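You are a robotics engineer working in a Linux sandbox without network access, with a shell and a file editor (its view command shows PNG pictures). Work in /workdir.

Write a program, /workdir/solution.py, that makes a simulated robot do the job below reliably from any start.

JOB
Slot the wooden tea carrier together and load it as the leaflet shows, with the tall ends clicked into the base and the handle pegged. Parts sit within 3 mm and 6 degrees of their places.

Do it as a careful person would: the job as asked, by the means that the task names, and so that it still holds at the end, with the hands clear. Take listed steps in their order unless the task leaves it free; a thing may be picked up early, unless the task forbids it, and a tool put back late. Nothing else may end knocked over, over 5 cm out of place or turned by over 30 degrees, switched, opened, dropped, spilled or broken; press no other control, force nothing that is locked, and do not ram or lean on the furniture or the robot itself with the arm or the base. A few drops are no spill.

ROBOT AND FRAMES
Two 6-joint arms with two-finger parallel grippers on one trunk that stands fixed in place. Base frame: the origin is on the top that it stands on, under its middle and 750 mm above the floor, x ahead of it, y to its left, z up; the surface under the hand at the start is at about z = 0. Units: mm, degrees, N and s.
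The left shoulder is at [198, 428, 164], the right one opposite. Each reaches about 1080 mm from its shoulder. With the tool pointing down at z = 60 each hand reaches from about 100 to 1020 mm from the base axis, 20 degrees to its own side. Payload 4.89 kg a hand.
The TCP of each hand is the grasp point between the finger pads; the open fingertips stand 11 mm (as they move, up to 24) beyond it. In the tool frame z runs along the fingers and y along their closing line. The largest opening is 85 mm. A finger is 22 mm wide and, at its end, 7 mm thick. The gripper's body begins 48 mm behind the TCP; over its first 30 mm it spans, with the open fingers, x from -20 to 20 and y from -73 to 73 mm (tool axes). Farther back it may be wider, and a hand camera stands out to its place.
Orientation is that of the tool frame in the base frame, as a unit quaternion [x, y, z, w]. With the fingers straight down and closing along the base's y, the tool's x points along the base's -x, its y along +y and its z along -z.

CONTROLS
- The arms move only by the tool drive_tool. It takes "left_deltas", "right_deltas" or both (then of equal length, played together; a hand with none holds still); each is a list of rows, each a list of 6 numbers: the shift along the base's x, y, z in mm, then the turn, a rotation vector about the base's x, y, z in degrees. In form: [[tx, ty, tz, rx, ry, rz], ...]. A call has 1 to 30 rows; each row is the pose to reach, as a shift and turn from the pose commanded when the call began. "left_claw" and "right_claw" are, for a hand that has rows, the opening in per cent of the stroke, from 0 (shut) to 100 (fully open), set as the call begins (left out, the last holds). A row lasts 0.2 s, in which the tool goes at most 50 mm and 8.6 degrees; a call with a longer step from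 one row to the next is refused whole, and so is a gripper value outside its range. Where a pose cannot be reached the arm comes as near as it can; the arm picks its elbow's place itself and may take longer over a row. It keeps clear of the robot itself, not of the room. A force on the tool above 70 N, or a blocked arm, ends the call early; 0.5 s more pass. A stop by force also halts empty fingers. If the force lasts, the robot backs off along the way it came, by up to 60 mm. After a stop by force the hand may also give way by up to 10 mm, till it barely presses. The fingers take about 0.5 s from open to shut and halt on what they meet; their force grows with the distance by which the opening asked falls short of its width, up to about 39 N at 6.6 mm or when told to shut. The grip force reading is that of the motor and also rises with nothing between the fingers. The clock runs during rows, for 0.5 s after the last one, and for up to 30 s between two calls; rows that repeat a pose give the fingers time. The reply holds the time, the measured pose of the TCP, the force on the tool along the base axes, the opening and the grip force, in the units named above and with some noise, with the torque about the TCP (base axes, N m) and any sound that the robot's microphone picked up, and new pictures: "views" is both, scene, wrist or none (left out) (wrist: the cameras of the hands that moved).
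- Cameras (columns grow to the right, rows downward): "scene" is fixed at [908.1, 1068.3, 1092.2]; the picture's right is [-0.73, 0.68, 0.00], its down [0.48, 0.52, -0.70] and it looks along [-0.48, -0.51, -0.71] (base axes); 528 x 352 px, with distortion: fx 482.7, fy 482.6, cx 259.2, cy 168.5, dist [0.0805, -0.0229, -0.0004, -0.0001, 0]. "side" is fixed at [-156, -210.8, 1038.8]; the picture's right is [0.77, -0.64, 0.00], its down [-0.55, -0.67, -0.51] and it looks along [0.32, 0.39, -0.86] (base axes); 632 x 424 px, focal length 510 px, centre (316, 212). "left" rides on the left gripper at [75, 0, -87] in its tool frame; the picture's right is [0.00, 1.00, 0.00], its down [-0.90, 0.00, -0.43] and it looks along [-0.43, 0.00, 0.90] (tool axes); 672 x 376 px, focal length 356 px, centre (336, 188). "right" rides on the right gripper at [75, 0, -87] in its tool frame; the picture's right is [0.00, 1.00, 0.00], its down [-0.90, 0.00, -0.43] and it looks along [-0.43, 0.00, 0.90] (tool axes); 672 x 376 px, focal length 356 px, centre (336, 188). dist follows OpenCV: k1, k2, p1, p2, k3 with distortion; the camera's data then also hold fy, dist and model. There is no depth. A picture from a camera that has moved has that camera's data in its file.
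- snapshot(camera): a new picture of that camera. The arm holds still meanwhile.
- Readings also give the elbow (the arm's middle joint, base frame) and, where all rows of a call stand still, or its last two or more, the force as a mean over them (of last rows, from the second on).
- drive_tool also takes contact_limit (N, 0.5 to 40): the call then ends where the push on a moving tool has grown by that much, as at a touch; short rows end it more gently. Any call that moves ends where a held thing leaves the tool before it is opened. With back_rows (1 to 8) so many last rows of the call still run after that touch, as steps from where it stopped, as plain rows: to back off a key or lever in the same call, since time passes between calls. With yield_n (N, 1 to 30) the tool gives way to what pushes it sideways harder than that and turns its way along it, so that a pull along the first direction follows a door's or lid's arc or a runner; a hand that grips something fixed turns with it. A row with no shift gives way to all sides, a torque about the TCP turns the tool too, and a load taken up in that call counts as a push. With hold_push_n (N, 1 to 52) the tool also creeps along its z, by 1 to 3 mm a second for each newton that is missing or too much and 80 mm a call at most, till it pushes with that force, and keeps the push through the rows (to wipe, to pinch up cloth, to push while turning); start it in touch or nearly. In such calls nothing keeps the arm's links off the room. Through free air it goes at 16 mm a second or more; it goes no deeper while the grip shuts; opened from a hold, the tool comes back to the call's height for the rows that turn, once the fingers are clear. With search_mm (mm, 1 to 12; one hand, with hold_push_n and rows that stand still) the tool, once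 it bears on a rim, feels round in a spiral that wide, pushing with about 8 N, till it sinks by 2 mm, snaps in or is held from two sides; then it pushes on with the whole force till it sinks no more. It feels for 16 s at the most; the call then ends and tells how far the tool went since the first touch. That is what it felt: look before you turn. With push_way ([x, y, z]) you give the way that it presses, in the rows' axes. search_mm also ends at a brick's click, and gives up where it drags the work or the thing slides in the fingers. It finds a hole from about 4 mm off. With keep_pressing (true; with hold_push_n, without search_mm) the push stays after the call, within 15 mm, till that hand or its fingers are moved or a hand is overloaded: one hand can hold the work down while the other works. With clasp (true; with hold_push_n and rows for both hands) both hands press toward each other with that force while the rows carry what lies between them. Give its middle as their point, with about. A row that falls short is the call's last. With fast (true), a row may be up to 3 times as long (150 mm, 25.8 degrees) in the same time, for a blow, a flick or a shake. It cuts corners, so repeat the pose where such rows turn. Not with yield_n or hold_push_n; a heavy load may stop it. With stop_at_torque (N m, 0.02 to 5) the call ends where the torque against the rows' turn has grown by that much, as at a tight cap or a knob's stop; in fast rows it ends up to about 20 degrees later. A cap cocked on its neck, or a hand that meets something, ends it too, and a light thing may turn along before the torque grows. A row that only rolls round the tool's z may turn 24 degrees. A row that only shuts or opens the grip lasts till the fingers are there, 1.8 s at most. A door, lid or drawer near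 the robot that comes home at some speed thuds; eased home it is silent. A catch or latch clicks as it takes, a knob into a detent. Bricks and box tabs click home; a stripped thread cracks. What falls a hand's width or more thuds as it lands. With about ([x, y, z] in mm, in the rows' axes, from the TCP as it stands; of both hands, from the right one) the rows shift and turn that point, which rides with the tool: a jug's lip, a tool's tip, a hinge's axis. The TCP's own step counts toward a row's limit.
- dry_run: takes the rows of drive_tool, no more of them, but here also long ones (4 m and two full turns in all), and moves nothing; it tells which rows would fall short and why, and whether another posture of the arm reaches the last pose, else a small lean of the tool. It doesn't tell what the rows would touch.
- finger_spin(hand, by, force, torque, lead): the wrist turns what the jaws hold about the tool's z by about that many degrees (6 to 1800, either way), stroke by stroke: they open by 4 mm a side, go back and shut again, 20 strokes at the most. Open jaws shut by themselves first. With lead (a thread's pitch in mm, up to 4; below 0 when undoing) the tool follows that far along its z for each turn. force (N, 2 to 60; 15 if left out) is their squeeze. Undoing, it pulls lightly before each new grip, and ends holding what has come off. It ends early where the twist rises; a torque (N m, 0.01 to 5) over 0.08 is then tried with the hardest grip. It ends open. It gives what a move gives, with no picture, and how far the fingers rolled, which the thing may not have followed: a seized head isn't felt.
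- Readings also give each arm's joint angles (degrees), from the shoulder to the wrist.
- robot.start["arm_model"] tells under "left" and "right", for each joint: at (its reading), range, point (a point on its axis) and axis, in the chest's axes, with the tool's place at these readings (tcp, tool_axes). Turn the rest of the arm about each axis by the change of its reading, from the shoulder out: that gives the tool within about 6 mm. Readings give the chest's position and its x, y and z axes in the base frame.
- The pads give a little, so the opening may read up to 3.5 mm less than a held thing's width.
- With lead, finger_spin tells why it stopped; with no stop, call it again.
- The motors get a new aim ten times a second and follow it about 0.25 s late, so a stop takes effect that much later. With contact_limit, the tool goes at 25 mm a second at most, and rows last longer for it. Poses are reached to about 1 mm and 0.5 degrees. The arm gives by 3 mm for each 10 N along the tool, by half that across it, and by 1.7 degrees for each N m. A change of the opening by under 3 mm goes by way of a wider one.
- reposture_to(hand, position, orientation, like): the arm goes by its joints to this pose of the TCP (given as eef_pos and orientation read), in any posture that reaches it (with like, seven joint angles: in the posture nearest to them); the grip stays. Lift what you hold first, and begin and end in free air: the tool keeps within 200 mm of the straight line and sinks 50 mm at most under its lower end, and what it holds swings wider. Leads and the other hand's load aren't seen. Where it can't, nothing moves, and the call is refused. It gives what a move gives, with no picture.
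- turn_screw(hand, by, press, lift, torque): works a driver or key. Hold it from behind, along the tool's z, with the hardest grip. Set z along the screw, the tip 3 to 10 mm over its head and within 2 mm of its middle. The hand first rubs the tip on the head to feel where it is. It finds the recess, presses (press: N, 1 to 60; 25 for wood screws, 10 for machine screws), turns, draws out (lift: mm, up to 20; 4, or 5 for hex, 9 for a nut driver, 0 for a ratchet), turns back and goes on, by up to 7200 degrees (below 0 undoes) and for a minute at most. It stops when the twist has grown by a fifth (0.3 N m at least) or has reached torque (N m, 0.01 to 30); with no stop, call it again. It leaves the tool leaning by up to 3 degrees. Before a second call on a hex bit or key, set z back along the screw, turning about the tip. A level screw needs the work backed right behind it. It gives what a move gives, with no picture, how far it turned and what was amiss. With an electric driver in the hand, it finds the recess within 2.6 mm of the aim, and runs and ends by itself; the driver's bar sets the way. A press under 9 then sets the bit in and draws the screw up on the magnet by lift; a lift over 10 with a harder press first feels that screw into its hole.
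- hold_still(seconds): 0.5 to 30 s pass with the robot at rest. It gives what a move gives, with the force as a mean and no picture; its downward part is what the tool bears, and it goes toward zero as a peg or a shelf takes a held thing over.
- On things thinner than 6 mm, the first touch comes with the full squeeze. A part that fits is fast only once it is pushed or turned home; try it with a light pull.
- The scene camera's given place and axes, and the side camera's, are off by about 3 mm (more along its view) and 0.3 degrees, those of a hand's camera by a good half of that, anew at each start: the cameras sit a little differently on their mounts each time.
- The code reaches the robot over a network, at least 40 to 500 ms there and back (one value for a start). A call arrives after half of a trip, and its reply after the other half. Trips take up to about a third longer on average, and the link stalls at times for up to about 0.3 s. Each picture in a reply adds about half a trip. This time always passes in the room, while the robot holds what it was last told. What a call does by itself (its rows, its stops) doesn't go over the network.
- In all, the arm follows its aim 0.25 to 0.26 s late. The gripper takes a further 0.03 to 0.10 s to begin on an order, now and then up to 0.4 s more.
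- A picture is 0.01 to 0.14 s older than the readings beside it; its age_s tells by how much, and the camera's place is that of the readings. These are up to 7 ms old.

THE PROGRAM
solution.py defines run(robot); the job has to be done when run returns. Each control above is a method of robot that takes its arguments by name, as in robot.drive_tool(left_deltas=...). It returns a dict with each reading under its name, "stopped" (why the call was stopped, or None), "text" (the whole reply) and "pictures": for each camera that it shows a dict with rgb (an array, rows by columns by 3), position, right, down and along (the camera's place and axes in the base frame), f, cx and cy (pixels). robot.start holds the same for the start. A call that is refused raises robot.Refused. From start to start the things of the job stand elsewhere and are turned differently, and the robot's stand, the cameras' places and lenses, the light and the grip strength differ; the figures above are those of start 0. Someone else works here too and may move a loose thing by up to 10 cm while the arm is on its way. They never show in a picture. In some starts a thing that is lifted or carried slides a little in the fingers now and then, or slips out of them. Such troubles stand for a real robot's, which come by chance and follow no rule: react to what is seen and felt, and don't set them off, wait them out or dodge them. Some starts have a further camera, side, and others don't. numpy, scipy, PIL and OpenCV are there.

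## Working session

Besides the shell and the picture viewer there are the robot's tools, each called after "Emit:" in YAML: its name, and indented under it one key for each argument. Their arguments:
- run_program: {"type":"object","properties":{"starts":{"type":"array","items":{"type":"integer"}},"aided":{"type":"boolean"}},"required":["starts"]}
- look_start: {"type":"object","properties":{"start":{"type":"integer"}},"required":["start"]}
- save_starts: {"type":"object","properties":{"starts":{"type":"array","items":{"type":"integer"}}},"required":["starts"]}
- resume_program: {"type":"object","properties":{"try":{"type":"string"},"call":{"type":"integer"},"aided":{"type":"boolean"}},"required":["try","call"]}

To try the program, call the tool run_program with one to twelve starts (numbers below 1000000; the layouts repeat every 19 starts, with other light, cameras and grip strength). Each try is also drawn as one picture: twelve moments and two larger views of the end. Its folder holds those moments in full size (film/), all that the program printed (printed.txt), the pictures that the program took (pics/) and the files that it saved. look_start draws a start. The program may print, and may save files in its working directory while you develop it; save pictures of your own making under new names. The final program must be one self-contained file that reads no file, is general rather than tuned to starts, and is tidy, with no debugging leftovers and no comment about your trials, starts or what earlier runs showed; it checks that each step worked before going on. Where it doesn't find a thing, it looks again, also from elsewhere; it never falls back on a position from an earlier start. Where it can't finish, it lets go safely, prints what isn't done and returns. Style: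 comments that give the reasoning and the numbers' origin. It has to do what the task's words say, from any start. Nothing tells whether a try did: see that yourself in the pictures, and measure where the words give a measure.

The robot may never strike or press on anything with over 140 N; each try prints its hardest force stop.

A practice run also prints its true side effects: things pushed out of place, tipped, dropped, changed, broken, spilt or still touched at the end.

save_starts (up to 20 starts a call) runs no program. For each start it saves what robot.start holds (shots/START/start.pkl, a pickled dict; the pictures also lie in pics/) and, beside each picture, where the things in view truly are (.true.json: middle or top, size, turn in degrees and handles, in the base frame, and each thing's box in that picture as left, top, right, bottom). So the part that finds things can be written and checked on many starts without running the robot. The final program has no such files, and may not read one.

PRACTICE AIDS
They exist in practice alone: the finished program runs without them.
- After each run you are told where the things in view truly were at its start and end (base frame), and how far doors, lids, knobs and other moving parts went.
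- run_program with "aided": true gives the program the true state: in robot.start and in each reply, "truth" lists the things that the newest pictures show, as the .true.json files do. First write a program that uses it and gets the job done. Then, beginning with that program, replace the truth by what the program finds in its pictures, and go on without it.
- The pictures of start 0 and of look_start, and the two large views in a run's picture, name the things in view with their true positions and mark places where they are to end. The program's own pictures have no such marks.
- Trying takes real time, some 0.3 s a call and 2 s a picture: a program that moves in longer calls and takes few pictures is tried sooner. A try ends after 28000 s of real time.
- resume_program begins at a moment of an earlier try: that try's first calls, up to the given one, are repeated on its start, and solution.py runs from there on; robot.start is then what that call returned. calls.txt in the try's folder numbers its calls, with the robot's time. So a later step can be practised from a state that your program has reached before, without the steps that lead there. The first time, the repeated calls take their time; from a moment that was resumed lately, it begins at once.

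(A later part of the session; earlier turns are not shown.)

```bash
cd /workdir; ls; wc -l src/*.py; cat src/a_geometry.py
```

```text
__pycache__
blob.sh
build.sh
dev
k1_a.txt
pics
runs
shots
solution.py
src
src_1600
src_1700
src_1800
start0
v
   423 src/a_geometry.py
   207 src/b_arms.py
   358 src/c_motion.py
   278 src/d_vision.py
   311 src/e_find.py
   259 src/f_eyes.py
   384 src/g_plan.py
   673 src/h_job.py
  2893 total
"""Slots the wooden tea carrier together and loads it, in the leaflet's order.

The hand cameras find the parts and fit their edge models. Each grasp and path is chosen with
a model of both arms and of what stands on the table. Joints are made by feel, because their
play (0.4 mm a side) is finer than the arms' steps, and each is checked before the next one.
Units: mm, degrees, N. A pose is a 4 x 4 matrix in the base frame unless it is named otherwise.
"""
import collections
import contextlib
import copy
import functools
import heapq
import itertools

import cv2
import numpy as np
from scipy import ndimage
from scipy.spatial import cKDTree
from scipy.spatial.transform import Rotation

X, Y, Z = np.eye(3)


class Trouble(Exception):
    """A step did not work out; the text says what was seen or felt."""


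class Missing(Trouble):
    """Things that belong together are not where they were believed to be. They are likeliest
    to be in `region`: near there, or near the places that they have passed."""

    def __init__(self, group, text=None, passed=()):
        super().__init__(text or f"the {group[0].name} is not where it was")
        self.group = group
        self.region = around([group[0].middle, *passed], 150)  # people move things by up to 100


class NoWay(Trouble):
    """No free way was found, or the robot would not follow it; nothing was touched."""


# ---------------------------------------------------------------------------------------------
# Poses
# ---------------------------------------------------------------------------------------------

def pose(x=0.0, y=0.0, z=0.0, yaw=0.0, pitch=0.0, roll=0.0):
    T = np.eye(4)
    T[:3, :3] = Rotation.from_euler("ZYX", [yaw, pitch, roll], degrees=True).as_matrix()
    T[:3, 3] = x, y, z
    return T


def inv(T):
    out = np.eye(4)
    out[:3, :3] = T[:3, :3].T
    out[:3, 3] = -T[:3, :3].T @ T[:3, 3]
    return out


def apply(T, points):
    return np.asarray(points, float) @ T[:3, :3].T + T[:3, 3]


def twist(step):
    """The pose for a shift and a rotation vector, six numbers; or the poses for rows of them."""
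    step = np.asarray(step, float)
    T = np.tile(np.eye(4), (*step.shape[:-1], 1, 1))
    T[..., :3, :3] = Rotation.from_rotvec(step[..., 3:], degrees=True).as_matrix()
    T[..., :3, 3] = step[..., :3]
    return T


def untwist(T):
    return np.r_[T[:3, 3], Rotation.from_matrix(T[:3, :3]).as_rotvec(degrees=True)]


def moved(T, shift):
    out = T.copy()
    out[:3, 3] += shift
    return out


def delta(start, end):
    """The shift and turn in base axes from one pose to another: a row of drive_tool."""
    turn = Rotation.from_matrix(end[:3, :3] @ start[:3, :3].T)
    return np.r_[end[:3, 3] - start[:3, 3], turn.as_rotvec(degrees=True)]


def between(start, end, share):
    step = delta(start, end) * share
    T = twist(step)
    T[:3, :3] = T[:3, :3] @ start[:3, :3]
    T[:3, 3] += start[:3, 3]
    return T


def norm(v):
    return np.linalg.norm(v, axis=-1)


def unit(v):
    return v / np.maximum(norm(v), 1e-9)[..., None]


def yaw_of(T):
    return np.degrees(np.arctan2(T[1, 0], T[0, 0]))


def tilt_of(T):
    return np.degrees(np.arccos(np.clip(T[2, 2], -1, 1)))


def wrap(angle, period=360):
    return (angle + period / 2) % period - period / 2


def around(points, reach):
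    """The ranges of x and y within reach of the points."""
    return tuple(zip(np.min(points, 0)[:2] - reach, np.max(points, 0)[:2] + reach))


def beads(start, end, spacing):
    """Evenly spaced points from start to end, both included."""
    start, end = np.array(start, float), np.array(end, float)
    return np.linspace(start, end, max(2, int(np.ceil(norm(end - start) / spacing)) + 1))


FINGERS_DOWN = pose(pitch=180)  # the tool's z down and its camera on the side of -x


def tool_at(x, y, z, yaw=0.0, lean=0.0):
    """A tool pose. A lean above 0 points the fingers away from the camera's side."""
    return pose(x, y, z, yaw, -lean) @ FINGERS_DOWN


# ---------------------------------------------------------------------------------------------
# Shapes: solids to keep clear of, balls for when they are carried, and edges to look for
# ---------------------------------------------------------------------------------------------

def lift_outline(points, axis, level):
    """Points of a flat outline in space; the outline's axes are the two other than `axis`."""
    return np.insert(np.asarray(points, float), axis, level, axis=1)


def outward_normals(outline):
    sides = np.roll(outline, -1, 0) - outline
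    area = np.sum(outline[:, 0] * sides[:, 1] - outline[:, 1] * sides[:, 0])
    return unit(np.c_[sides[:, 1], -sides[:, 0]]) * np.sign(area)


class Solid:
    """A convex outline drawn out along one axis from low to high."""

    def __init__(self, outline, axis, low, high):
        outline = np.array(outline, float)
        sides = outward_normals(outline)
        self.normals = np.vstack([lift_outline(sides, axis, 0), np.eye(3)[axis], -np.eye(3)[axis]])
        self.offsets = np.r_[np.sum(sides * outline, 1), high, -low]
        self.corners = np.vstack([lift_outline(outline, axis, level) for level in (low, high)])

    def distance(self, points):
        heights = points @ self.normals.T - self.offsets
        side, cap = heights[..., :-2].max(-1), heights[..., -2:].max(-1)
        outside = np.hypot(np.maximum(side, 0), np.maximum(cap, 0))
        return outside + np.minimum(np.maximum(side, cap), 0)

    def hides(self, eye, points, grow):
        """Whether the solid, grown all round, stands between the eye and each point."""
        room = self.offsets + grow - self.normals @ eye
        rate = (points - eye) @ self.normals.T
        rate[np.abs(rate) < 1e-9] = 1e-9
        reach = room / rate
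        enter = np.where(rate < 0, reach, 0).max(1)
        leave = np.where(rate > 0, reach, 1).min(1)
        return np.maximum(enter, 0) < np.minimum(leave, 1)


def block(x0, x1, y0, y1, z0, z1):
    return Solid([(x0, y0), (x1, y0), (x1, y1), (x0, y1)], 2, z0, z1)


def drum(radius, z0, z1):
    angles = np.radians(np.arange(0, 360, 22.5))
    return Solid(radius * np.c_[np.cos(angles), np.sin(angles)], 2, z0, z1)


def mirrored(half):
    """An outline that is symmetric about its second axis, from its right half."""
    return list(half) + [(-a, b) for a, b in reversed(half)]


def outline_edges(outline, axis, low, high, hole=False):
    """Edges of a drawn-out outline as (start, end, one face's normal, the other's)."""
    outline = np.array(outline, float)
    sides = lift_outline(outward_normals(outline), axis, 0) * (-1 if hole else 1)
    lower, upper = (lift_outline(outline, axis, level) for level in (low, high))
    cap, edges = np.eye(3)[axis], []
    for i in range(len(outline)):
        j = (i + 1) % len(outline)
        edges += [(lower[i], lower[j], sides[i], -cap), (upper[i], upper[j], sides[i], cap)]
        if sides[i] @ sides[j] < 0.8:
            edges.append((lower[j], upper[j], sides[i], sides[j]))
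    return edges


class Shape:
    """A thing's form in its own frame, whose origin is the middle of its foot.

    edges are straight; rings are (x, radius, z, +1 for an outer or -1 for an inner rim, +1 if
    the flat face looks up); walls are (radius, z, radius, z) of turned surfaces, which show
    only their contour.
    """

    def __init__(self, name, solids, balls=(), edges=(), rings=(), walls=(), pitch=4.0):
        self.name, self.solids, self.walls = name, solids, walls
        self.balls = np.array(balls, float).reshape(-1, 4)
        self.corners = np.vstack([solid.corners for solid in solids])
        self.low, self.high = self.corners.min(0), self.corners.max(0)
        self.middle, self.radius = (self.low + self.high) / 2, norm(self.high - self.low) / 2
        self.box = np.array(list(itertools.product(*zip(self.low, self.high))))  # odd ones on top
        self.round = len(walls) > 0
        rows = []  # point, tangent, two normals, number of the edge
        for number, (start, end, first, second) in enumerate(edges):
            start, end = np.array(start, float), np.array(end, float)
            length = norm(end - start)
            along = (end - start) / length
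            if length >= 5:  # shorter edges drown in the blur of their corners
                spacing = pitch if length > 20 else 1.5
                rows += [np.r_[point, along, first, second, number]
                         for point in beads(start + 2 * along, end - 2 * along, spacing)]
        for number, (x, radius, z, outer, up) in enumerate(rings, len(edges)):
            for a in np.linspace(0, 2 * np.pi, int(np.clip(2.5 * radius, 20, 56)), False):
                out = np.array([np.cos(a), np.sin(a), 0])
                rows.append(np.r_[radius * out + (x, 0, z), np.cross(Z, out), outer * out, up * Z,
                                  number])
        self.samples = np.array(rows).reshape(-1, 13)

    def distance(self, points):
        return np.min([solid.distance(points) for solid in self.solids], 0)

    def edges_seen_from(self, eye):
        """Points, tangents and edge numbers of the edges that face the eye (own frame)."""
        s = self.samples
        sight = unit(eye - s[:, :3])
        s = s[np.maximum(np.sum(sight * s[:, 6:9], 1), np.sum(sight * s[:, 9:12], 1)) > 0.05]
        parts = [s[:, [0, 1, 2, 3, 4, 5, 12]]]
        away, heading = max(norm(eye[:2]), 1e-6), np.arctan2(eye[1], eye[0])
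        for number, (r0, z0, r1, z1) in enumerate(self.walls):
            # The contour lies where the wall's normal is square to the line of sight.
            slope = (r1 - r0) / (z1 - z0)
            cosine = (r0 + slope * (eye[2] - z0)) / away
            for side in (-1, 1) if abs(cosine) < 0.95 else ():
                a = heading + side * np.arccos(cosine)
                ends = [np.array([r * np.cos(a), r * np.sin(a), z]) for r, z in ((r0, z0), (r1, z1))]
                points = beads(*ends, 2.5)
                tail = np.r_[unit(ends[1] - ends[0]), -3 * number - side - 2]
                parts.append(np.c_[points, np.tile(tail, (len(points), 1))])
        s = np.vstack(parts)
        return s[:, :3], s[:, 3:6], s[:, 6]


def balls_along(path, radius, spacing):
    return [(*point, radius) for start, end in zip(path, path[1:])
            for point in beads(start, end, spacing)]


# The kit's sizes, measured on hand-camera pictures redrawn on a millimetre grid.
BASE_TOP, GROOVE_FLOOR = 18.0, 8.0
END_GROOVE, CROSS_GROOVE, RAIL_NOTCH = 114.0, 38.0, 74.0  # from the carrier's middle
WINDOW = 115.0     # the middle of a tall end's 20 x 16 window above its foot
PEG_HOLE = 130.0   # from the bar's middle
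PEG_SHAFT = 24.0   # the length of a peg below its head
RACK_FLOOR, BAR_REST = 5.0, 24.0  # where boards stand in their racks and the bar lies on its own


def notched(level, depth, places):
    """Outline points, toward -x, of 9 mm notches with 2.5 mm chamfers; depth < 0 cuts down."""
    lip = np.sign(depth) * 2.5
    return [(x + dx, level + dz) for x in sorted(places, reverse=True) for dx, dz in (
        (7, 0), (4.5, lip), (4.5, depth), (-4.5, depth), (-4.5, lip), (-7, 0))]


def board(name, outline, pieces, holes=()):
    """An 8 mm board along x. The solid pieces are convex and leave the notches filled."""
    edges = outline_edges(outline, 1, -4, 4)
    for hole in holes:
        edges += outline_edges(hole, 1, -4, 4, hole=True)
    balls = []
    for piece in pieces:
        piece = np.array(piece, float)
        inner = lift_outline(piece - 4 * np.sign(piece - piece.mean(0)), 1, 0)
        balls += balls_along([*inner, inner[0]], 4.5, 14)
    return Shape(name, [Solid(piece, 1, -4, 4) for piece in pieces], balls, edges)


def plain_board(name, half, height, top=(), bottom=()):
    outline = ([(half, 0), (half, height)] + notched(height, -21, top)
               + [(-half, height), (-half, 0)] + notched(0, 21.5, bottom)[::-1])
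    return board(name, outline, [mirrored([(half, 0), (half, height)])])


def tall_end():
    neck = [(25, 100), (22.5, 125), (19.5, 131), (13, 134)]
    outline = mirrored([(90, 0), (90, 52)] + notched(52, -21, [RAIL_NOTCH]) + [(55, 52)] + neck)
    pieces = [mirrored([(90, 0), (90, 52)]), mirrored([(55, 52), (25, 100)]), mirrored(neck)]
    return board("tall end", outline, pieces, [mirrored([(10, WINDOW - 8), (10, WINDOW + 8)])])


def grooved_base():
    def top_edges(x, half_x, half_y, hole):
        outline = [(x + a * half_x, b * half_y) for a, b in ((-1, -1), (1, -1), (1, 1), (-1, 1))]
        edges = outline_edges(outline, 2, 0, BASE_TOP, hole)
        return [edge for edge in edges if min(edge[0][2], edge[1][2]) > 0]

    edges = top_edges(0, 134, 98, False)
    for x in (-END_GROOVE, -CROSS_GROOVE, CROSS_GROOVE, END_GROOVE):
        edges += top_edges(x, 4.5, 90.6, True)
    rim = [(x, y, 10) for x, y in ((-125, -89), (125, -89), (125, 89), (-125, 89), (-125, -89))]
    return Shape("base", [block(-134, 134, -98, 98, 0, BASE_TOP)], balls_along(rim, 9.5, 12), edges)


def handle_bar():
    outline = mirrored([(146, -9), (149, -6), (149, 6), (146, 9)])
    edges = outline_edges(outline, 2, 0, 14)
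    edges = [edge for edge in edges if max(abs(edge[0][0]), abs(edge[1][0])) < 149]
    for end in (-1, 1):  # the tips are chamfered by 3 mm all round
        edges += [((149 * end, -6, z), (149 * end, 6, z), end * X, up * Z)
                  for z, up in ((11, 1), (3, -1))]
        edges += [((149 * end, 6 * side, 3), (149 * end, 6 * side, 11), end * X, side * Y)
                  for side in (-1, 1)]
    return Shape("handle bar", [block(-146, 146, -9, 9, 0, 14)],
                 balls_along([(-141, 0, 7), (141, 0, 7)], 9, 12), edges,
                 rings=[(x, 4.4, 14, -1, 1) for x in (-PEG_HOLE, PEG_HOLE)])


def rack(name, half_x, half_y, height):
    outline = mirrored([(half_x, -half_y), (half_x, half_y)])
    edges = [edge for edge in outline_edges(outline, 2, 0, height) if edge[3][2] > 0]
    return Shape(name, [block(-half_x, half_x, -half_y, half_y, 0, height)], edges=edges)


def leaflet():
    """420 x 300 mm, leaning back at 60 degrees over a foot 200 deep; origin under its lower edge."""
    corners = [(0, -210, 2), (0, 210, 2), (150, 210, 262), (150, -210, 262)]
    face = np.array([-0.866, 0, 0.5])
    edges = [(corners[i - 1], corners[i], face, face) for i in range(4)]
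    return Shape("leaflet", [Solid([(0, 0), (200, 0), (152, 262), (149, 262)], 1, -210, 210)],
                 edges=edges, pitch=8)


def turned(name, steps, rings, walls, edges=()):
    """A round thing; steps are (radius, z0, z1) of the drums that make it up."""
    balls = []
    for radius, z0, z1 in steps:
        small = min(radius, 6.0, (z1 - z0) / 2)
        count = 1 if small == radius else int(np.ceil(radius / 2))
        for a in np.linspace(0, 2 * np.pi, count, False):
            foot = (radius - small) * np.array([np.cos(a), np.sin(a), 0])
            balls += balls_along([foot + (z0 + small) * Z, foot + (z1 - small) * Z], small, 16)
    return Shape(name, [drum(*step) for step in steps], balls, edges,
                 [(0, *ring) for ring in rings], walls)


def creamer():
    """A belly under a flared rim, which is drawn out toward +x for the spout."""
    edges = []
    for side in (-1, 1):  # the rim shows as a bright line with two edges
        rim = [(28 + side, -2.5), (28 + side, 2.5)] + [
            (21.6 + 1.2 * side) * np.array([np.cos(a), np.sin(a)]) for a in np.radians(np.linspace(44, 316, 15))]
        edges += [edge for edge in outline_edges(rim, 2, 0, 74, hole=side < 0) if edge[3][2] > 0]
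    return turned("creamer", [(26.5, 0, 42), (22.5, 42, 74)], [],
                  [(26.5, 9, 26.5, 22), (26, 29, 21, 48)], edges)


BASE, TALL_END, BAR, LEAFLET = grooved_base(), tall_end(), handle_bar(), leaflet()
CROSS = plain_board("cross board", 90, 52, top=(-RAIL_NOTCH, 0, RAIL_NOTCH))
CENTRE = plain_board("centre board", 108, 42, bottom=(-CROSS_GROOVE, CROSS_GROOVE))
RAIL = plain_board("side rail", 128, 42,
                   bottom=(-END_GROOVE, -CROSS_GROOVE, CROSS_GROOVE, END_GROOVE))
END_RACK, RAIL_RACK = rack("end rack", 99, 77, 18), rack("rail rack", 135, 57, 18)
BAR_RACK = rack("bar rack", 110, 36, BAR_REST)
PEG = turned("peg", [(3.7, 0, PEG_SHAFT), (7.5, PEG_SHAFT, 50)],
             [(6.8, 49, 1, 1), (7.3, PEG_SHAFT + 0.5, 1, -1), (2.2, 0, 1, -1)],
             [(7.5, 25, 7.5, 46), (3.7, 5, 3.7, 20)])
CUP = turned("cup", [(22, 0, 20), (25.5, 20, 40), (27.5, 40, 68)],
             [(27.5, 68, 1, 1), (24.3, 68, -1, 1)], [(22.5, 4, 27.3, 40), (27.5, 44, 27.5, 65)])
POT = turned("sugar pot", [(27, 0, 58)],
             [(27, 58, 1, 1), (23.5, 58, -1, 1), (26.5, 1.5, 1, -1)], [(27, 5, 27, 55)])
CREAMER = creamer()
LID = turned("lid", [(27, 0, 10), (7.5, 10, 27)],
             [(26.8, 10, 1, 1), (27, 7, 1, -1), (7.3, 26, 1, 1)], [(7.5, 15, 7.5, 24)])

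BOARDS, CROCKERY = (TALL_END, CROSS, CENTRE, RAIL), (CUP, POT, CREAMER, LID)

# The camera mast between the arms: foot, bracket and pole.
MAST = Shape("mast", [drum(56, 0, 75), block(-120, 80, -34, 34, 70, 112),
                      Solid([(-21, 100), (15, 100), (-210, 1050), (-246, 1050)], 1, -18, 18)])


class Thing:
    """Something on the table, in a hand or in the carrier, and where it is believed to be."""

    def __init__(self, shape, at):
        self.shape, self.pose = shape, at
        self.name = shape.name
        self.group = [self]  # the things that it stands in or with, itself included
        self.fallen = False  # whether it may lie any way up, and on anything

    @property
    def middle(self):
        return apply(self.pose, self.shape.middle)

    @property
    def balls(self):
        return np.c_[apply(self.pose, self.shape.balls[:, :3]), self.shape.balls[:, 3]]

    def leave(self):
        self.group.remove(self)
        self.group = [self]

    def join(self, host):
        self.group = host.group
        self.group.append(self)
```

```bash
cd /workdir; cat src/b_arms.py
```

```text
# ---------------------------------------------------------------------------------------------
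# The arms: kinematics and room
# ---------------------------------------------------------------------------------------------

OPEN = 85.0  # the full stroke


def fingertip(gap):
    """How far the tips stand beyond the TCP: the pads swing on 57 mm links, from 24 to 11."""
    return 24 - 54.6 * (1 - np.sqrt(1 - ((gap / 2 - 5.2) / 57.15) ** 2))


def linkage(gap):
    """(y, z) in the tool frame of one finger's root, outer pivot and knuckle."""
    tip = fingertip(gap)
    knuckle = np.interp(gap, (0, 30, OPEN), (56, 61, 65)), -np.interp(gap, (0, 30, OPEN), (63, 72, 86))
    return (gap / 2 + 8, tip - 42), (gap / 2 + 26, tip - 50), knuckle


@functools.cache
def hand_balls(gap):
    """The gripper with its camera as balls in the tool frame, from its silhouettes."""
    tip, (root, pivot, knuckle) = fingertip(gap), linkage(gap)
    balls = [(0, y, z, 20) for y, z in ((-7, -68), (7, -68), (-22, -80), (22, -80))]
    balls += [(25 * np.cos(a), 25 * np.sin(a), -111, 15) for a in np.arange(8) * np.pi / 4]
    balls += [(0, 0, -135, 40), (81, 0, -97, 20), (60, 0, -108, 10), (46, 0, -115, 10),
              (-39, 0, -95, 19), (-39, 0, -108, 19)]
    for side in (-1, 1):
        for x in (-7.5, 0, 7.5):
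            y = side * (gap / 2 + 3.6)
            balls += balls_along([(x, y, tip - 3.6), (x, y, tip - 33)], 3.6, 8)
        for x in (-1, 1):
            y = side * (gap / 2 + 9)
            balls += balls_along([(4 * x, y, tip - 11), (4 * x, y, tip - 34)], 4.7, 8)
            path = [(8.5 * x, side * y, z) for y, z in ((18, -66), root, pivot, knuckle)]
            balls += balls_along(path, 8.5, 14)
    return np.array(balls, float)


@functools.cache
def hand_shape(gap):
    """The gripper as solids in the tool frame, for what it hides."""
    tip, (root, pivot, knuckle) = fingertip(gap), linkage(gap)
    solids = [block(-20, 20, -28, 28, -100, -48), drum(38, -200, -97)]
    for side in (-1, 1):
        def piece(points, half):
            points = np.array(points, np.float32) * np.float32([side, 1])
            return Solid(cv2.convexHull(points)[:, 0], 0, -half, half)

        inner = gap / 2
        solids += [piece([(inner, tip), (inner + 7, tip), (inner, tip - 38), (inner + 7, tip - 38)], 11),
                   piece([(inner + y, tip - z) for y in (7, 14) for z in (5, 45)], 8),
                   piece([np.add(point, (y, z)) for point in ((18, -66), root, pivot, knuckle)
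                          for y in (-7, 7) for z in (-7, 7)], 18)]
    return Shape("hand", solids)


class Arm:
    """One arm: its joints, its gripper and what that holds."""

    def __init__(self, name, model, chest):
        self.name, self.side = name, 1 if name == "right" else -1
        points = np.array(model["point"]) + chest
        self.hub = np.round(points[0])  # on the first axis, level with the shoulder
        across = unit(points[1] - points[0])
        self.offsets = (points[[1, 3, 5]] - points[0]) @ across  # upper arm, forearm, wrist
        self.upper = np.sqrt(norm(points[3] - points[1]) ** 2 - np.diff(self.offsets)[0] ** 2)
        self.fore = norm(points[4] - points[3])
        tcp, fingers = np.array(model["tcp"]) + chest, np.array(model["tool_axes"][2])
        self.tool_length = (tcp - points[5]) @ fingers
        self.wrist = norm(tcp - self.tool_length * fingers - points[5])
        # Limits with 4 degrees to spare, and away from the stretched elbow and the straight
        # wrist, where small tool moves need large joint moves.
        self.limits = np.delete(np.array(model["range"]), 2, 0) + (4, -4)
        self.limits[2, 0], self.limits[4] = 18, (25, 155)
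        self.q, self.tool, self.gap = np.zeros(6), np.eye(4), OPEN
        self.held, self.grip = None, None  # a thing, and its pose in the tool frame
        self.held_width = 0.0              # the opening when the fingers had shut on it
        self.lens = np.eye(4)              # the reported camera in the tool frame
        self.eye = np.eye(4)               # the true camera in the frame of the reported one
        self.level = 0.0                   # what to add to the heights that this arm reports

    def frames(self, q):
        """The joints' places, the shoulder's side and the tool's poses for rows of angles."""
        a = np.radians(np.atleast_2d(q)).T[:, :, None]
        ahead = np.cos(a[0]) * X + self.side * np.sin(a[0]) * Y
        across = self.side * np.cross(Z, ahead)

        def toward(angle):
            return np.sin(angle) * ahead + np.cos(angle) * Z

        elbow = self.hub + self.upper * toward(a[1])
        wrist1 = elbow + self.fore * toward(a[1] + a[2])
        link = toward(a[1] + a[2] - a[3] + np.pi / 2)
        wrist2 = wrist1 + self.offsets[2] * across
        wrist3 = wrist2 + self.wrist * link
        z = np.sin(a[4]) * toward(a[1] + a[2] - a[3] + np.pi) + np.cos(a[4]) * across
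        x = -np.cos(a[5]) * link - self.side * np.sin(a[5]) * np.cross(z, link)
        tools = np.tile(np.eye(4), (len(x), 1, 1))
        tools[:, :3] = np.stack([x, np.cross(z, x), z, wrist3 + self.tool_length * z], 2)
        return (elbow, wrist1, wrist2, wrist3, link, ahead, across), tools

    def tools(self, q):
        return self.frames(q)[1]

    def solve(self, tools):
        """Joint angles in the elbow-up posture for tool poses; NaN where there are none."""
        tools = np.asarray(tools).reshape(-1, 4, 4)
        x, z = tools[:, :3, 0], tools[:, :3, 2]
        w = tools[:, :3, 3] - self.tool_length * z - self.hub
        with np.errstate(invalid="ignore", divide="ignore"):
            share = self.offsets[2] / norm(w[:, :2])
            share[share > 0.85] = np.nan  # the first joint would have to race here
            heading = np.arctan2(w[:, 1], w[:, 0]) - self.side * np.arcsin(share)
            ahead = np.c_[np.cos(heading), np.sin(heading), 0 * heading]
            bend = np.arccos(np.sum(z * self.side * np.cross(Z, ahead), 1))
            pitch = np.arctan2(-np.sum(z * ahead, 1), -z[:, 2])
            link = np.cos(pitch)[:, None] * ahead - np.sin(pitch)[:, None] * Z
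            w = w - self.wrist * link
            out, up = np.sum(w * ahead, 1), w[:, 2]
            elbow = np.arccos((out ** 2 + up ** 2 - self.upper ** 2 - self.fore ** 2)
                              / (2 * self.upper * self.fore))
            shoulder = np.arctan2(out, up) - np.arctan2(self.fore * np.sin(elbow),
                                                        self.upper + self.fore * np.cos(elbow))
            roll = np.arctan2(-self.side * np.sum(x * np.cross(z, link), 1), -np.sum(x * link, 1))
            q = np.degrees(np.c_[self.side * heading, shoulder, elbow, shoulder + elbow - pitch,
                                 bend, roll])
            q[:, 0] = wrap(q[:, 0])
            q[~np.all((q > self.limits[:, 0]) & (q < self.limits[:, 1]), 1)] = np.nan
        return q

    def link_balls(self, q):
        """Balls of the column, upper arm, forearm and wrist for rows of angles, and the tools.

        The radii are those of the housings and tubes as the scene camera shows them. Toward the
        elbow and the column's foot they are more, as the robot's own guard keeps further off there.
        """
        (elbow, wrist1, wrist2, wrist3, link, ahead, across), tools = self.frames(q)
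        hub, z = self.hub + 0 * elbow, tools[:, :3, 2]
        outer, inner = self.offsets[0] * across, self.offsets[1] * across

        def row(start, end, radius, count):
            centres = np.linspace(start, end, count, axis=1)
            return np.concatenate([centres, np.full((len(centres), count, 1), radius)], 2)

        cap = [row(hub + outer + 46 * across + 38 * (np.cos(a) * ahead + np.sin(a) * Z),
                   hub, 22, 1) for a in np.arange(8) * np.pi / 4]
        groups = ([row(hub * (1, 1, 0), hub * (1, 1, 0.3), 77, 2),
                   row(hub * (1, 1, 0.5), hub + 10 * Z, 64, 4)],
                  [row(hub + 0.5 * outer, hub + outer, 62, 3), *cap,
                   row(hub + outer, elbow + outer, np.linspace(50, 74, 13)[:, None], 13),
                   row(elbow + 1.1 * outer, elbow + inner, 74, 5)],
                  [row(elbow + inner, wrist1 + inner, 42, 13),
                   row(elbow + inner, 0.8 * elbow + 0.2 * wrist1 + inner, 56, 3)],
                  [row(wrist1 - 20 * across, wrist2, 44, 6), row(wrist2 - 22 * link, wrist3, 44, 5),
                   row(wrist3 - 22 * z, wrist3 + 80 * z, 43, 5)])
        return [np.concatenate(group, 1) for group in groups], tools

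    def carried_balls(self, tools, gap, load=None):
        """Balls of the gripper and of its load, (shape, pose in the tool frame), at tool poses."""
        def place(balls):
            centres = balls[:, :3] @ tools[:, :3, :3].transpose(0, 2, 1) + tools[:, None, :3, 3]
            return np.concatenate([centres, np.tile(balls[:, 3:], (len(tools), 1, 1))], 2)

        held = np.zeros((0, 4))
        if load:
            held = np.c_[apply(load[1], load[0].balls[:, :3]), load[0].balls[:, 3]]
        return place(hand_balls(round(gap))), place(held)

    @property
    def load(self):
        return (self.held.shape, self.grip) if self.held else None

    def hold(self, thing, grip):
        self.held, self.grip, self.held_width = thing, grip, self.gap

    def bare_balls(self, q, gap):
        """Balls of the whole arm without a load, for rows of angles."""
        links, tools = self.link_balls(q)
        return np.concatenate([*links, self.carried_balls(tools, gap)[0]], 1)

    def all_balls(self, q):
        return np.vstack([self.bare_balls(q, self.gap)[0], self.carried_balls(self.tools(q), 0, self.load)[1][0]])


def gaps_between(first, second):
    """The least gap, for each configuration, between two sets of balls."""
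    if not first.shape[-2] or not second.shape[-2]:
        return np.full(len(first), np.inf)
    a, b = first[..., :3], second[..., :3]
    squares = (np.sum(a * a, -1)[..., None] + np.sum(b * b, -1)[..., None, :]
               - 2 * a @ np.swapaxes(b, -1, -2))
    gaps = np.sqrt(np.maximum(squares, 0)) - first[..., 3:] - second[..., None, :, 3]
    return gaps.min((-1, -2))


def gaps_to(things, balls, enough=60.0):
    """The least gap, for each configuration, from balls to things; exact up to `enough`."""
    gaps = np.full(balls.shape[:2], enough)
    for thing in things:
        near = norm(balls[..., :3] - thing.middle) - balls[..., 3] < thing.shape.radius + enough
        if near.any():
            found = thing.shape.distance(apply(inv(thing.pose), balls[near][:, :3]))
            gaps[near] = np.minimum(gaps[near], found - balls[near][:, 3])
    return gaps.min(1, initial=enough)
```

```bash
cd /workdir; cat src/c_motion.py
```

```text
# ---------------------------------------------------------------------------------------------
# Moving
# ---------------------------------------------------------------------------------------------

ROW_SHIFT, ROW_TURN = 45.0, 8.0  # a little under what a row may do
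TRAVEL_MARGIN = 20.0   # to things, for fast moves: these cut corners by some 10 mm
ROBOT_MARGIN = 26.0    # the robot's own guard stops the arm at about 20 mm by this model
OVER_ALL = 165.0       # above the tallest thing that somebody may move (a tall end, 142)
TUCKED = -20, 55, 35, 90, 0  # the joints after the first: the hand 640 high, 220 from the column
TABLE_X = -90.0, 680.0  # a load stays over this part of the table, in case it slips

# Where the arms do not go: the chairs behind the table and the wall beyond it.
KEEP_OUT = [Thing(Shape("chairs", [block(-900, -260, -1200, 1200, -300, 200)]), np.eye(4)),
            Thing(Shape("wall", [block(860, 1200, -1500, 1500, -300, 1500)]), np.eye(4)),
            Thing(MAST, np.eye(4))]
GROUND = Thing(Shape("table", [block(-130, 700, -900, 900, -30, 0)]), np.eye(4))


def sweep(poses, shift=12.0, turn=4.0):
    """Poses close enough together to check the straight runs between the given ones."""
    out = [poses[0]]
    for start, end in zip(poses, poses[1:]):
        step = delta(start, end)
        count = int(np.ceil(max(norm(step[:3]) / shift, norm(step[3:]) / turn, 1)))
        out += [between(start, end, (i + 1) / count) for i in range(count)]
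    return np.array(out)


def camera_pose(picture):
    T = np.eye(4)
    T[:3] = np.array([picture[key] for key in ("right", "down", "along", "position")]).T
    T[:3, :3] = Rotation.from_matrix(T[:3, :3]).as_matrix()
    return T


def eased(length):
    """Shares of a run that is `length` full rows long; it starts and ends with short rows."""
    count = int(np.ceil(length + min(1.6, 3 * length) + 1e-6))
    steps = np.minimum(0.25 + 0.4 * np.minimum(np.arange(count), np.arange(count)[::-1]), 1)
    while steps.sum() < length:
        steps = np.insert(steps, len(steps) // 2, 1.0)
    return np.cumsum(steps) / steps.sum()


class Run:
    """Straight runs of the tool close to things, with the opening and the load that it has.

    `gripped` may touch the fingers, and `bearing` may touch the load.
    """

    def __init__(self, poses, gap, load=None, gripped=(), bearing=(), margin=2.0):
        self.poses, self.gap, self.load = poses, gap, load
        self.gripped, self.bearing, self.margin = gripped, bearing, margin


class Rig:
    """The two arms among the things on the table."""

    def __init__(self, robot):
        self.robot, start = robot, robot.start
        chest = np.array(start["chest position"])
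        self.arms = [Arm(name, start["arm_model"][name], chest) for name in ("left", "right")]
        self.things = []
        self.robot_margin = ROBOT_MARGIN
        self.clicks = 0  # the catches that were heard to take, less those heard to let go
        self.random = np.random.default_rng(0)
        self.read(start)
        for arm in self.arms:
            arm.aim = arm.tool
            arm.lens = inv(arm.tool) @ camera_pose(start["pictures"][arm.name])

    def other(self, arm):
        return self.arms[arm is self.arms[0]]

    def listen(self, reply):
        for line in reply.get("text", "").splitlines():
            if line.startswith("heard"):
                self.clicks += line.count("snap") - line.count("pop")
        return reply

    def read(self, reply):
        for arm in self.arms:
            arm.tool = np.eye(4)
            arm.tool[:3, :3] = Rotation.from_quat(reply[arm.name + "_orientation"]).as_matrix()
            arm.tool[:3, 3] = reply[arm.name + "_eef_pos"] + arm.level * Z
            arm.q = np.delete(reply[arm.name + "_joint angles"], 2)
            arm.gap = min(reply[arm.name + "_finger_gap"], OPEN)
            arm.force = np.array(reply[arm.name + "_force"])
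            arm.torque = np.array(reply[arm.name + "_wrist_torque"])
            if arm.held:
                arm.held.pose = arm.tool @ arm.grip
        return reply

    # --- room ---

    def slack(self, arm, q, run=None, partner=None):
        """For rows of angles, the clearance beyond what is needed; below 0 they are not free.

        Without a run, the hand is as it is now and needs room to travel. `partner` gives
        the other arm's balls where it is not to be taken as it stands.
        """
        run = run or Run(None, arm.gap, arm.load, margin=TRAVEL_MARGIN)
        other = self.other(arm)
        (column, upper, fore, wrist), tools = arm.link_balls(q)
        hand, load = arm.carried_balls(tools, run.gap, run.load)
        links, end = np.concatenate([upper, fore, wrist], 1), np.concatenate([hand, load], 1)
        trunk = np.concatenate([column, upper], 1)
        things = [thing for thing in self.things if thing not in (arm.held, other.held)]
        partner = other.all_balls(other.q) if partner is None else partner
        gaps = [gaps_to(things, links) - 8,
                gaps_to([t for t in things if t not in run.gripped], hand) - run.margin,
                gaps_to([t for t in things if t not in (*run.gripped, *run.bearing)], load)
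                - run.margin,
                gaps_to(KEEP_OUT, links) - 24,
                gaps_to(KEEP_OUT, end) - run.margin - 5,
                gaps_between(hand, trunk) - self.robot_margin,
                gaps_between(np.concatenate([fore, wrist], 1), column) - self.robot_margin,
                gaps_between(end, fore) - 10,
                gaps_between(np.concatenate([links, hand], 1), partner) - self.robot_margin,
                np.minimum(gaps_between(load, trunk), gaps_between(load, partner)) - run.margin - 5,
                (links[..., 2] - links[..., 3]).min(1) - 20,
                (hand[..., 2] - hand[..., 3]).min(1) - min(run.margin, 10) + 1]
        if run.load:
            middle = (tools @ run.load[1])[:, 0] @ np.r_[run.load[0].middle, 1]
            gaps += [middle - TABLE_X[0], TABLE_X[1] - middle]
            if not run.bearing:
                gaps.append((load[..., 2] - load[..., 3]).min(1) - run.margin)
        return np.min(gaps, 0)

    def least_slack(self, arm):
        """A plan that was free for a thing on the table has to hold when it sits a little
        differently in the hand; the last part of its way is made by feel."""
        return -4.0 if arm.held else 0.0

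    def room_for(self, arm, runs, partner=None):
        """The least slack along the runs, or the first found to be too little; -inf where the arm
        cannot follow them."""
        angles = [arm.solve(sweep(run.poses)) for run in runs]
        if any(np.isnan(q).any() or np.abs(np.diff(q, axis=0)).max(initial=0) > 40 for q in angles):
            return -np.inf
        least = np.inf
        for run, q in zip(runs, angles):
            for part in (q[-1:], q[:-1]):  # the end is the likeliest to be tight
                if len(part) and least >= self.least_slack(arm):
                    least = min(least, self.slack(arm, part, run, partner).min())
        return least

    @contextlib.contextmanager
    def imagining(self, without=(), besides=()):
        """Plans for a while as if some things were gone, or others there."""
        things = self.things
        self.things = [thing for thing in things if thing not in without] + list(besides)
        try:
            yield
        finally:
            self.things = things

    def touching(self, thing):
        """A thing and those that it stands on or leans against."""
        return [other for other in self.things if gaps_to([other], thing.balls[None])[0] < 4]

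    def post(self, arm):
        """The balls of an arm that stay where they are however it moves."""
        return arm.link_balls(arm.q)[0][0][0]

    # --- planning ---

    def free(self, arm, path, allowance):
        """Whether a path of straight legs in joint space is free."""
        for start, end in zip(path, path[1:]):
            q = beads(start, end, 3.0)
            for part in (q[1::5], np.delete(q, np.s_[1::5], 0)):
                if not len(part):
                    continue
                # An end that is itself tight may be left or neared, but not made tighter.
                allowed = np.min([np.where(norm(part - at) < 25, spare, 0) for at, spare in allowance], 0)
                if (self.slack(arm, part) < allowed).any():
                    return False
        return True

    def route(self, arm, goal, wander):
        """Joint angles from here to the goal: straight, else up and over, else with the swing of
        the first joint apart, else by wandering."""
        start = arm.q
        allowance = [(q, min(self.slack(arm, q)[0] - 2, 0)) for q in (start, goal)]
        if self.free(arm, [start, goal], allowance):
            return [start, goal]
        ends = arm.tools(np.array([start, goal]))
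        detours = [arm.solve([moved(T, max(height - T[2, 3], 0) * Z) for T in ends])
                   for height in (300, 380, 460, 540)]
        detours += [[np.r_[start[0], goal[1:]]], [np.r_[goal[0], start[1:]]]]
        for detour in detours:
            path = [start, *detour, goal]
            if not np.isnan(detour).any() and self.free(arm, path, allowance):
                return path
        trees = [[start]], [[goal]]  # each entry is a path from the tree's root
        for turn in range(wander):
            heading, out = np.radians(self.random.uniform(-180, 180)), self.random.uniform(250, 700)
            spot = arm.hub + out * np.array([np.cos(heading), np.sin(heading), 0])
            q = arm.solve(tool_at(*spot[:2], self.random.uniform(250, 600),
                                  self.random.uniform(-180, 180)))[0]
            if np.isnan(q[0]) or self.slack(arm, q)[0] < 0:
                continue
            reached = []
            for tree in trees:
                near = sorted(tree, key=lambda path: norm(path[-1] - q))[:3]
                path = next((p for p in near if self.free(arm, [p[-1], q], allowance)), None)
                if path:
                    tree.append(path + [q])
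                    reached.append(path)
            if len(reached) == 2:
                return reached[0] + [q] + reached[1][::-1]
        return None

    def rests(self, arm):
        """Joint angles in which the idle arm can wait, the nearest first."""
        swings = sorted(range(-160, 161, 16), key=lambda swing: abs(swing - arm.q[0]))
        return [np.r_[swing, TUCKED] for swing in swings]

    def clear_of(self, arm, runs):
        """A test of whether the other arm, at given angles, leaves this one room for the runs."""
        angles = np.vstack([arm.solve(sweep(run.poses, 30, 10)) for run in runs])
        body = arm.bare_balls(angles, max(run.gap for run in runs))
        loads = [arm.carried_balls(sweep(run.poses, 30, 10), run.gap, run.load)[1] for run in runs]

        def clear(q):
            partner = self.other(arm).all_balls(q)
            return (gaps_between(body, partner).min() > self.robot_margin + 2
                    and all(gaps_between(load, partner).min() > 9 for load in loads))

        return clear

    def rests_for(self, arm, runs):
        """Yields the other arm's rests that leave this one room for the runs."""
        other, clear = self.other(arm), self.clear_of(arm, runs)
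        for q in self.rests(other):
            if clear(q) and self.slack(other, q, partner=self.post(arm))[0] >= 0:
                yield q

    def way_to(self, arm, goal, rests, wander):
        """(arm, path) for the other arm to one of its rests, and for this one to the goal."""
        other = self.other(arm)
        here = other.q
        for rest in rests:
            if rest is here or self.slack(other, rest)[0] >= 0:
                aside = [here] if rest is here else self.route(other, rest, wander // 4)
                if aside:
                    other.q = rest
                    path = self.route(arm, goal, wander)
                    other.q = here
                    if path:
                        return [(other, aside), (arm, path)]
                wander //= 2
        return None

    def travel(self, arm, target, runs=(), alone=False):
        """Takes the hand through free air to a pose. Unless it is to move alone, the other arm
        is tucked away where it leaves room for the way there and for the runs that follow."""
        goal, here = arm.solve(target)[0], arm.q
        runs = [*runs, Run([target], arm.gap, arm.load)]
        if self.room_for(arm, runs, None if alone else self.post(self.other(arm))) < self.least_slack(arm):
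            raise NoWay(f"no room for the {arm.name} hand at {target[:3, 3].round()}")
        rests = [self.other(arm).q] if alone else list(self.rests_for(arm, runs))
        # An arm that stands in the other's way steps aside first: low if it has a load to keep.
        low = (-10, 95, 85, 90, here[5]) if arm.held else TUCKED
        steps = [] if alone else [np.r_[here[0] + swing, low] for swing in (0, -30, 30, -60, 60)]
        for step, wander in [(here, 0), *((q, 0) for q in steps), (here, 120)]:
            if step is here or abs(step[0]) < 160 and self.slack(arm, step)[0] >= 0:
                aside = [here] if step is here else self.route(arm, step, 0)
                arm.q = step
                paths = aside and self.way_to(arm, goal, rests, wander)
                arm.q = here
                if paths:
                    for mover, path in [(arm, aside), *paths]:
                        self.follow(mover, path)
                    return
        raise NoWay(f"no free way for the {arm.name} hand to {target[:3, 3].round()}")

    # --- driving ---

    def drive(self, arm, poses, opening=None, **options):
        """One call of drive_tool through the poses. Returns its reply."""
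        options[arm.name + "_deltas"] = [delta(arm.aim, T).tolist() for T in poses]
        if opening is not None:
            options[arm.name + "_claw"] = float(np.clip(100 * opening / OPEN, 0, 100))
        passed = [hand.held.middle for hand in self.arms if hand.held]
        try:
            reply = self.read(self.listen(self.robot.drive_tool(**options)))
        except self.robot.Refused as refusal:
            raise NoWay(f"the robot refused a move: {refusal}") from refusal
        # Rows count from the pose last commanded. After a stop that is where the tool stands.
        arm.aim = poses[-1]
        if reply["stopped"] or "hold_push_n" in options or "out of reach" in reply["text"]:
            arm.aim = arm.tool
        for hand in self.arms:
            if hand.held and (hand.gap < 0.6 * hand.held_width or "left the tool" in str(reply["stopped"])):
                thing, hand.held = hand.held, None
                thing.fallen = True
                raise Missing([thing], f"the {thing.name} slipped out of the {hand.name} hand", passed)
        if "out of reach" in reply["text"] and not reply["stopped"] and norm(delta(poses[-1], arm.tool)) > 3:
            raise NoWay(f"the {arm.name} hand fell short of {poses[-1][:3, 3].round()}")
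        return reply

    def drive_all(self, arm, poses):
        """Drives through free air; anything that stops the hand there is a trouble."""
        turn = sum(norm(delta(a, b)[3:]) for a, b in zip([arm.aim, *poses], poses))
        most = 30 if turn < 170 else 21  # a rotation vector stands for half a turn at most
        for part in np.array_split(np.array(poses), int(np.ceil(len(poses) / most))):
            reply = self.drive(arm, part)
            if reply["stopped"]:
                raise Trouble(f"the {arm.name} hand was stopped on its way: {reply['stopped']}")

    def follow(self, arm, path):
        poses = []
        for start, end in zip(path, path[1:]):
            if np.abs(end - start).max() < 0.6:
                continue
            tools = arm.tools(np.linspace(start, end, 40))
            steps = np.array([delta(a, b) for a, b in zip(tools, tools[1:])])
            rows = np.r_[0, np.cumsum(np.max([norm(steps[:, :3]) / ROW_SHIFT, norm(steps[:, 3:]) / ROW_TURN,
                                              np.full(39, np.abs(end - start).max() / 39 / 14)], 0))]
            shares = np.interp(eased(rows[-1]) * rows[-1], rows, np.linspace(0, 1, 40))
            poses += list(arm.tools(start + shares[:, None] * (end - start)))
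        if poses:
            self.drive_all(arm, poses)

    def line(self, arm, *targets, speed=ROW_SHIFT):
        """Straight moves through free air, with rows of `speed` mm at most."""
        poses = []
        for start, end in zip([arm.aim, *targets], targets):
            step = delta(start, end)
            length = max(norm(step[:3]) / speed, norm(step[3:]) / ROW_TURN, 0.01)
            poses += [between(start, end, share) for share in eased(length)]
        self.drive_all(arm, poses)

    def feel(self, arm, target, limit, step=4.0):
        """A slow straight move that ends at a touch of `limit` N. Returns whether it did."""
        move = delta(arm.aim, target)
        count = int(np.clip(np.ceil(max(norm(move[:3]) / step, norm(move[3:]) / 1.5)), 1, 30))
        rows = [between(arm.aim, target, (i + 1) / count) for i in range(count)]
        return bool(self.drive(arm, rows, contact_limit=limit)["stopped"])

    def settle(self, arm, target, point=(0, 0, 0), within=0.5):
        """Corrects the aim until a point that rides on the tool reads right. The joints stick
        and slip by about 0.7 mm, so three corrections do all that can be done."""
        for _ in range(3):
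            off = apply(target, point) - apply(arm.tool, point)
            turn = delta(arm.tool, target)[3:]
            if norm(off) < within and norm(turn) < 0.3:
                break
            aim = target @ inv(arm.tool) @ arm.aim
            self.drive(arm, [*sweep([arm.aim, aim], 8, 3)[1:], aim])

    def open(self, arm, gap):
        if abs(arm.gap - gap) > 1.5:
            self.drive(arm, [arm.aim], gap)
```

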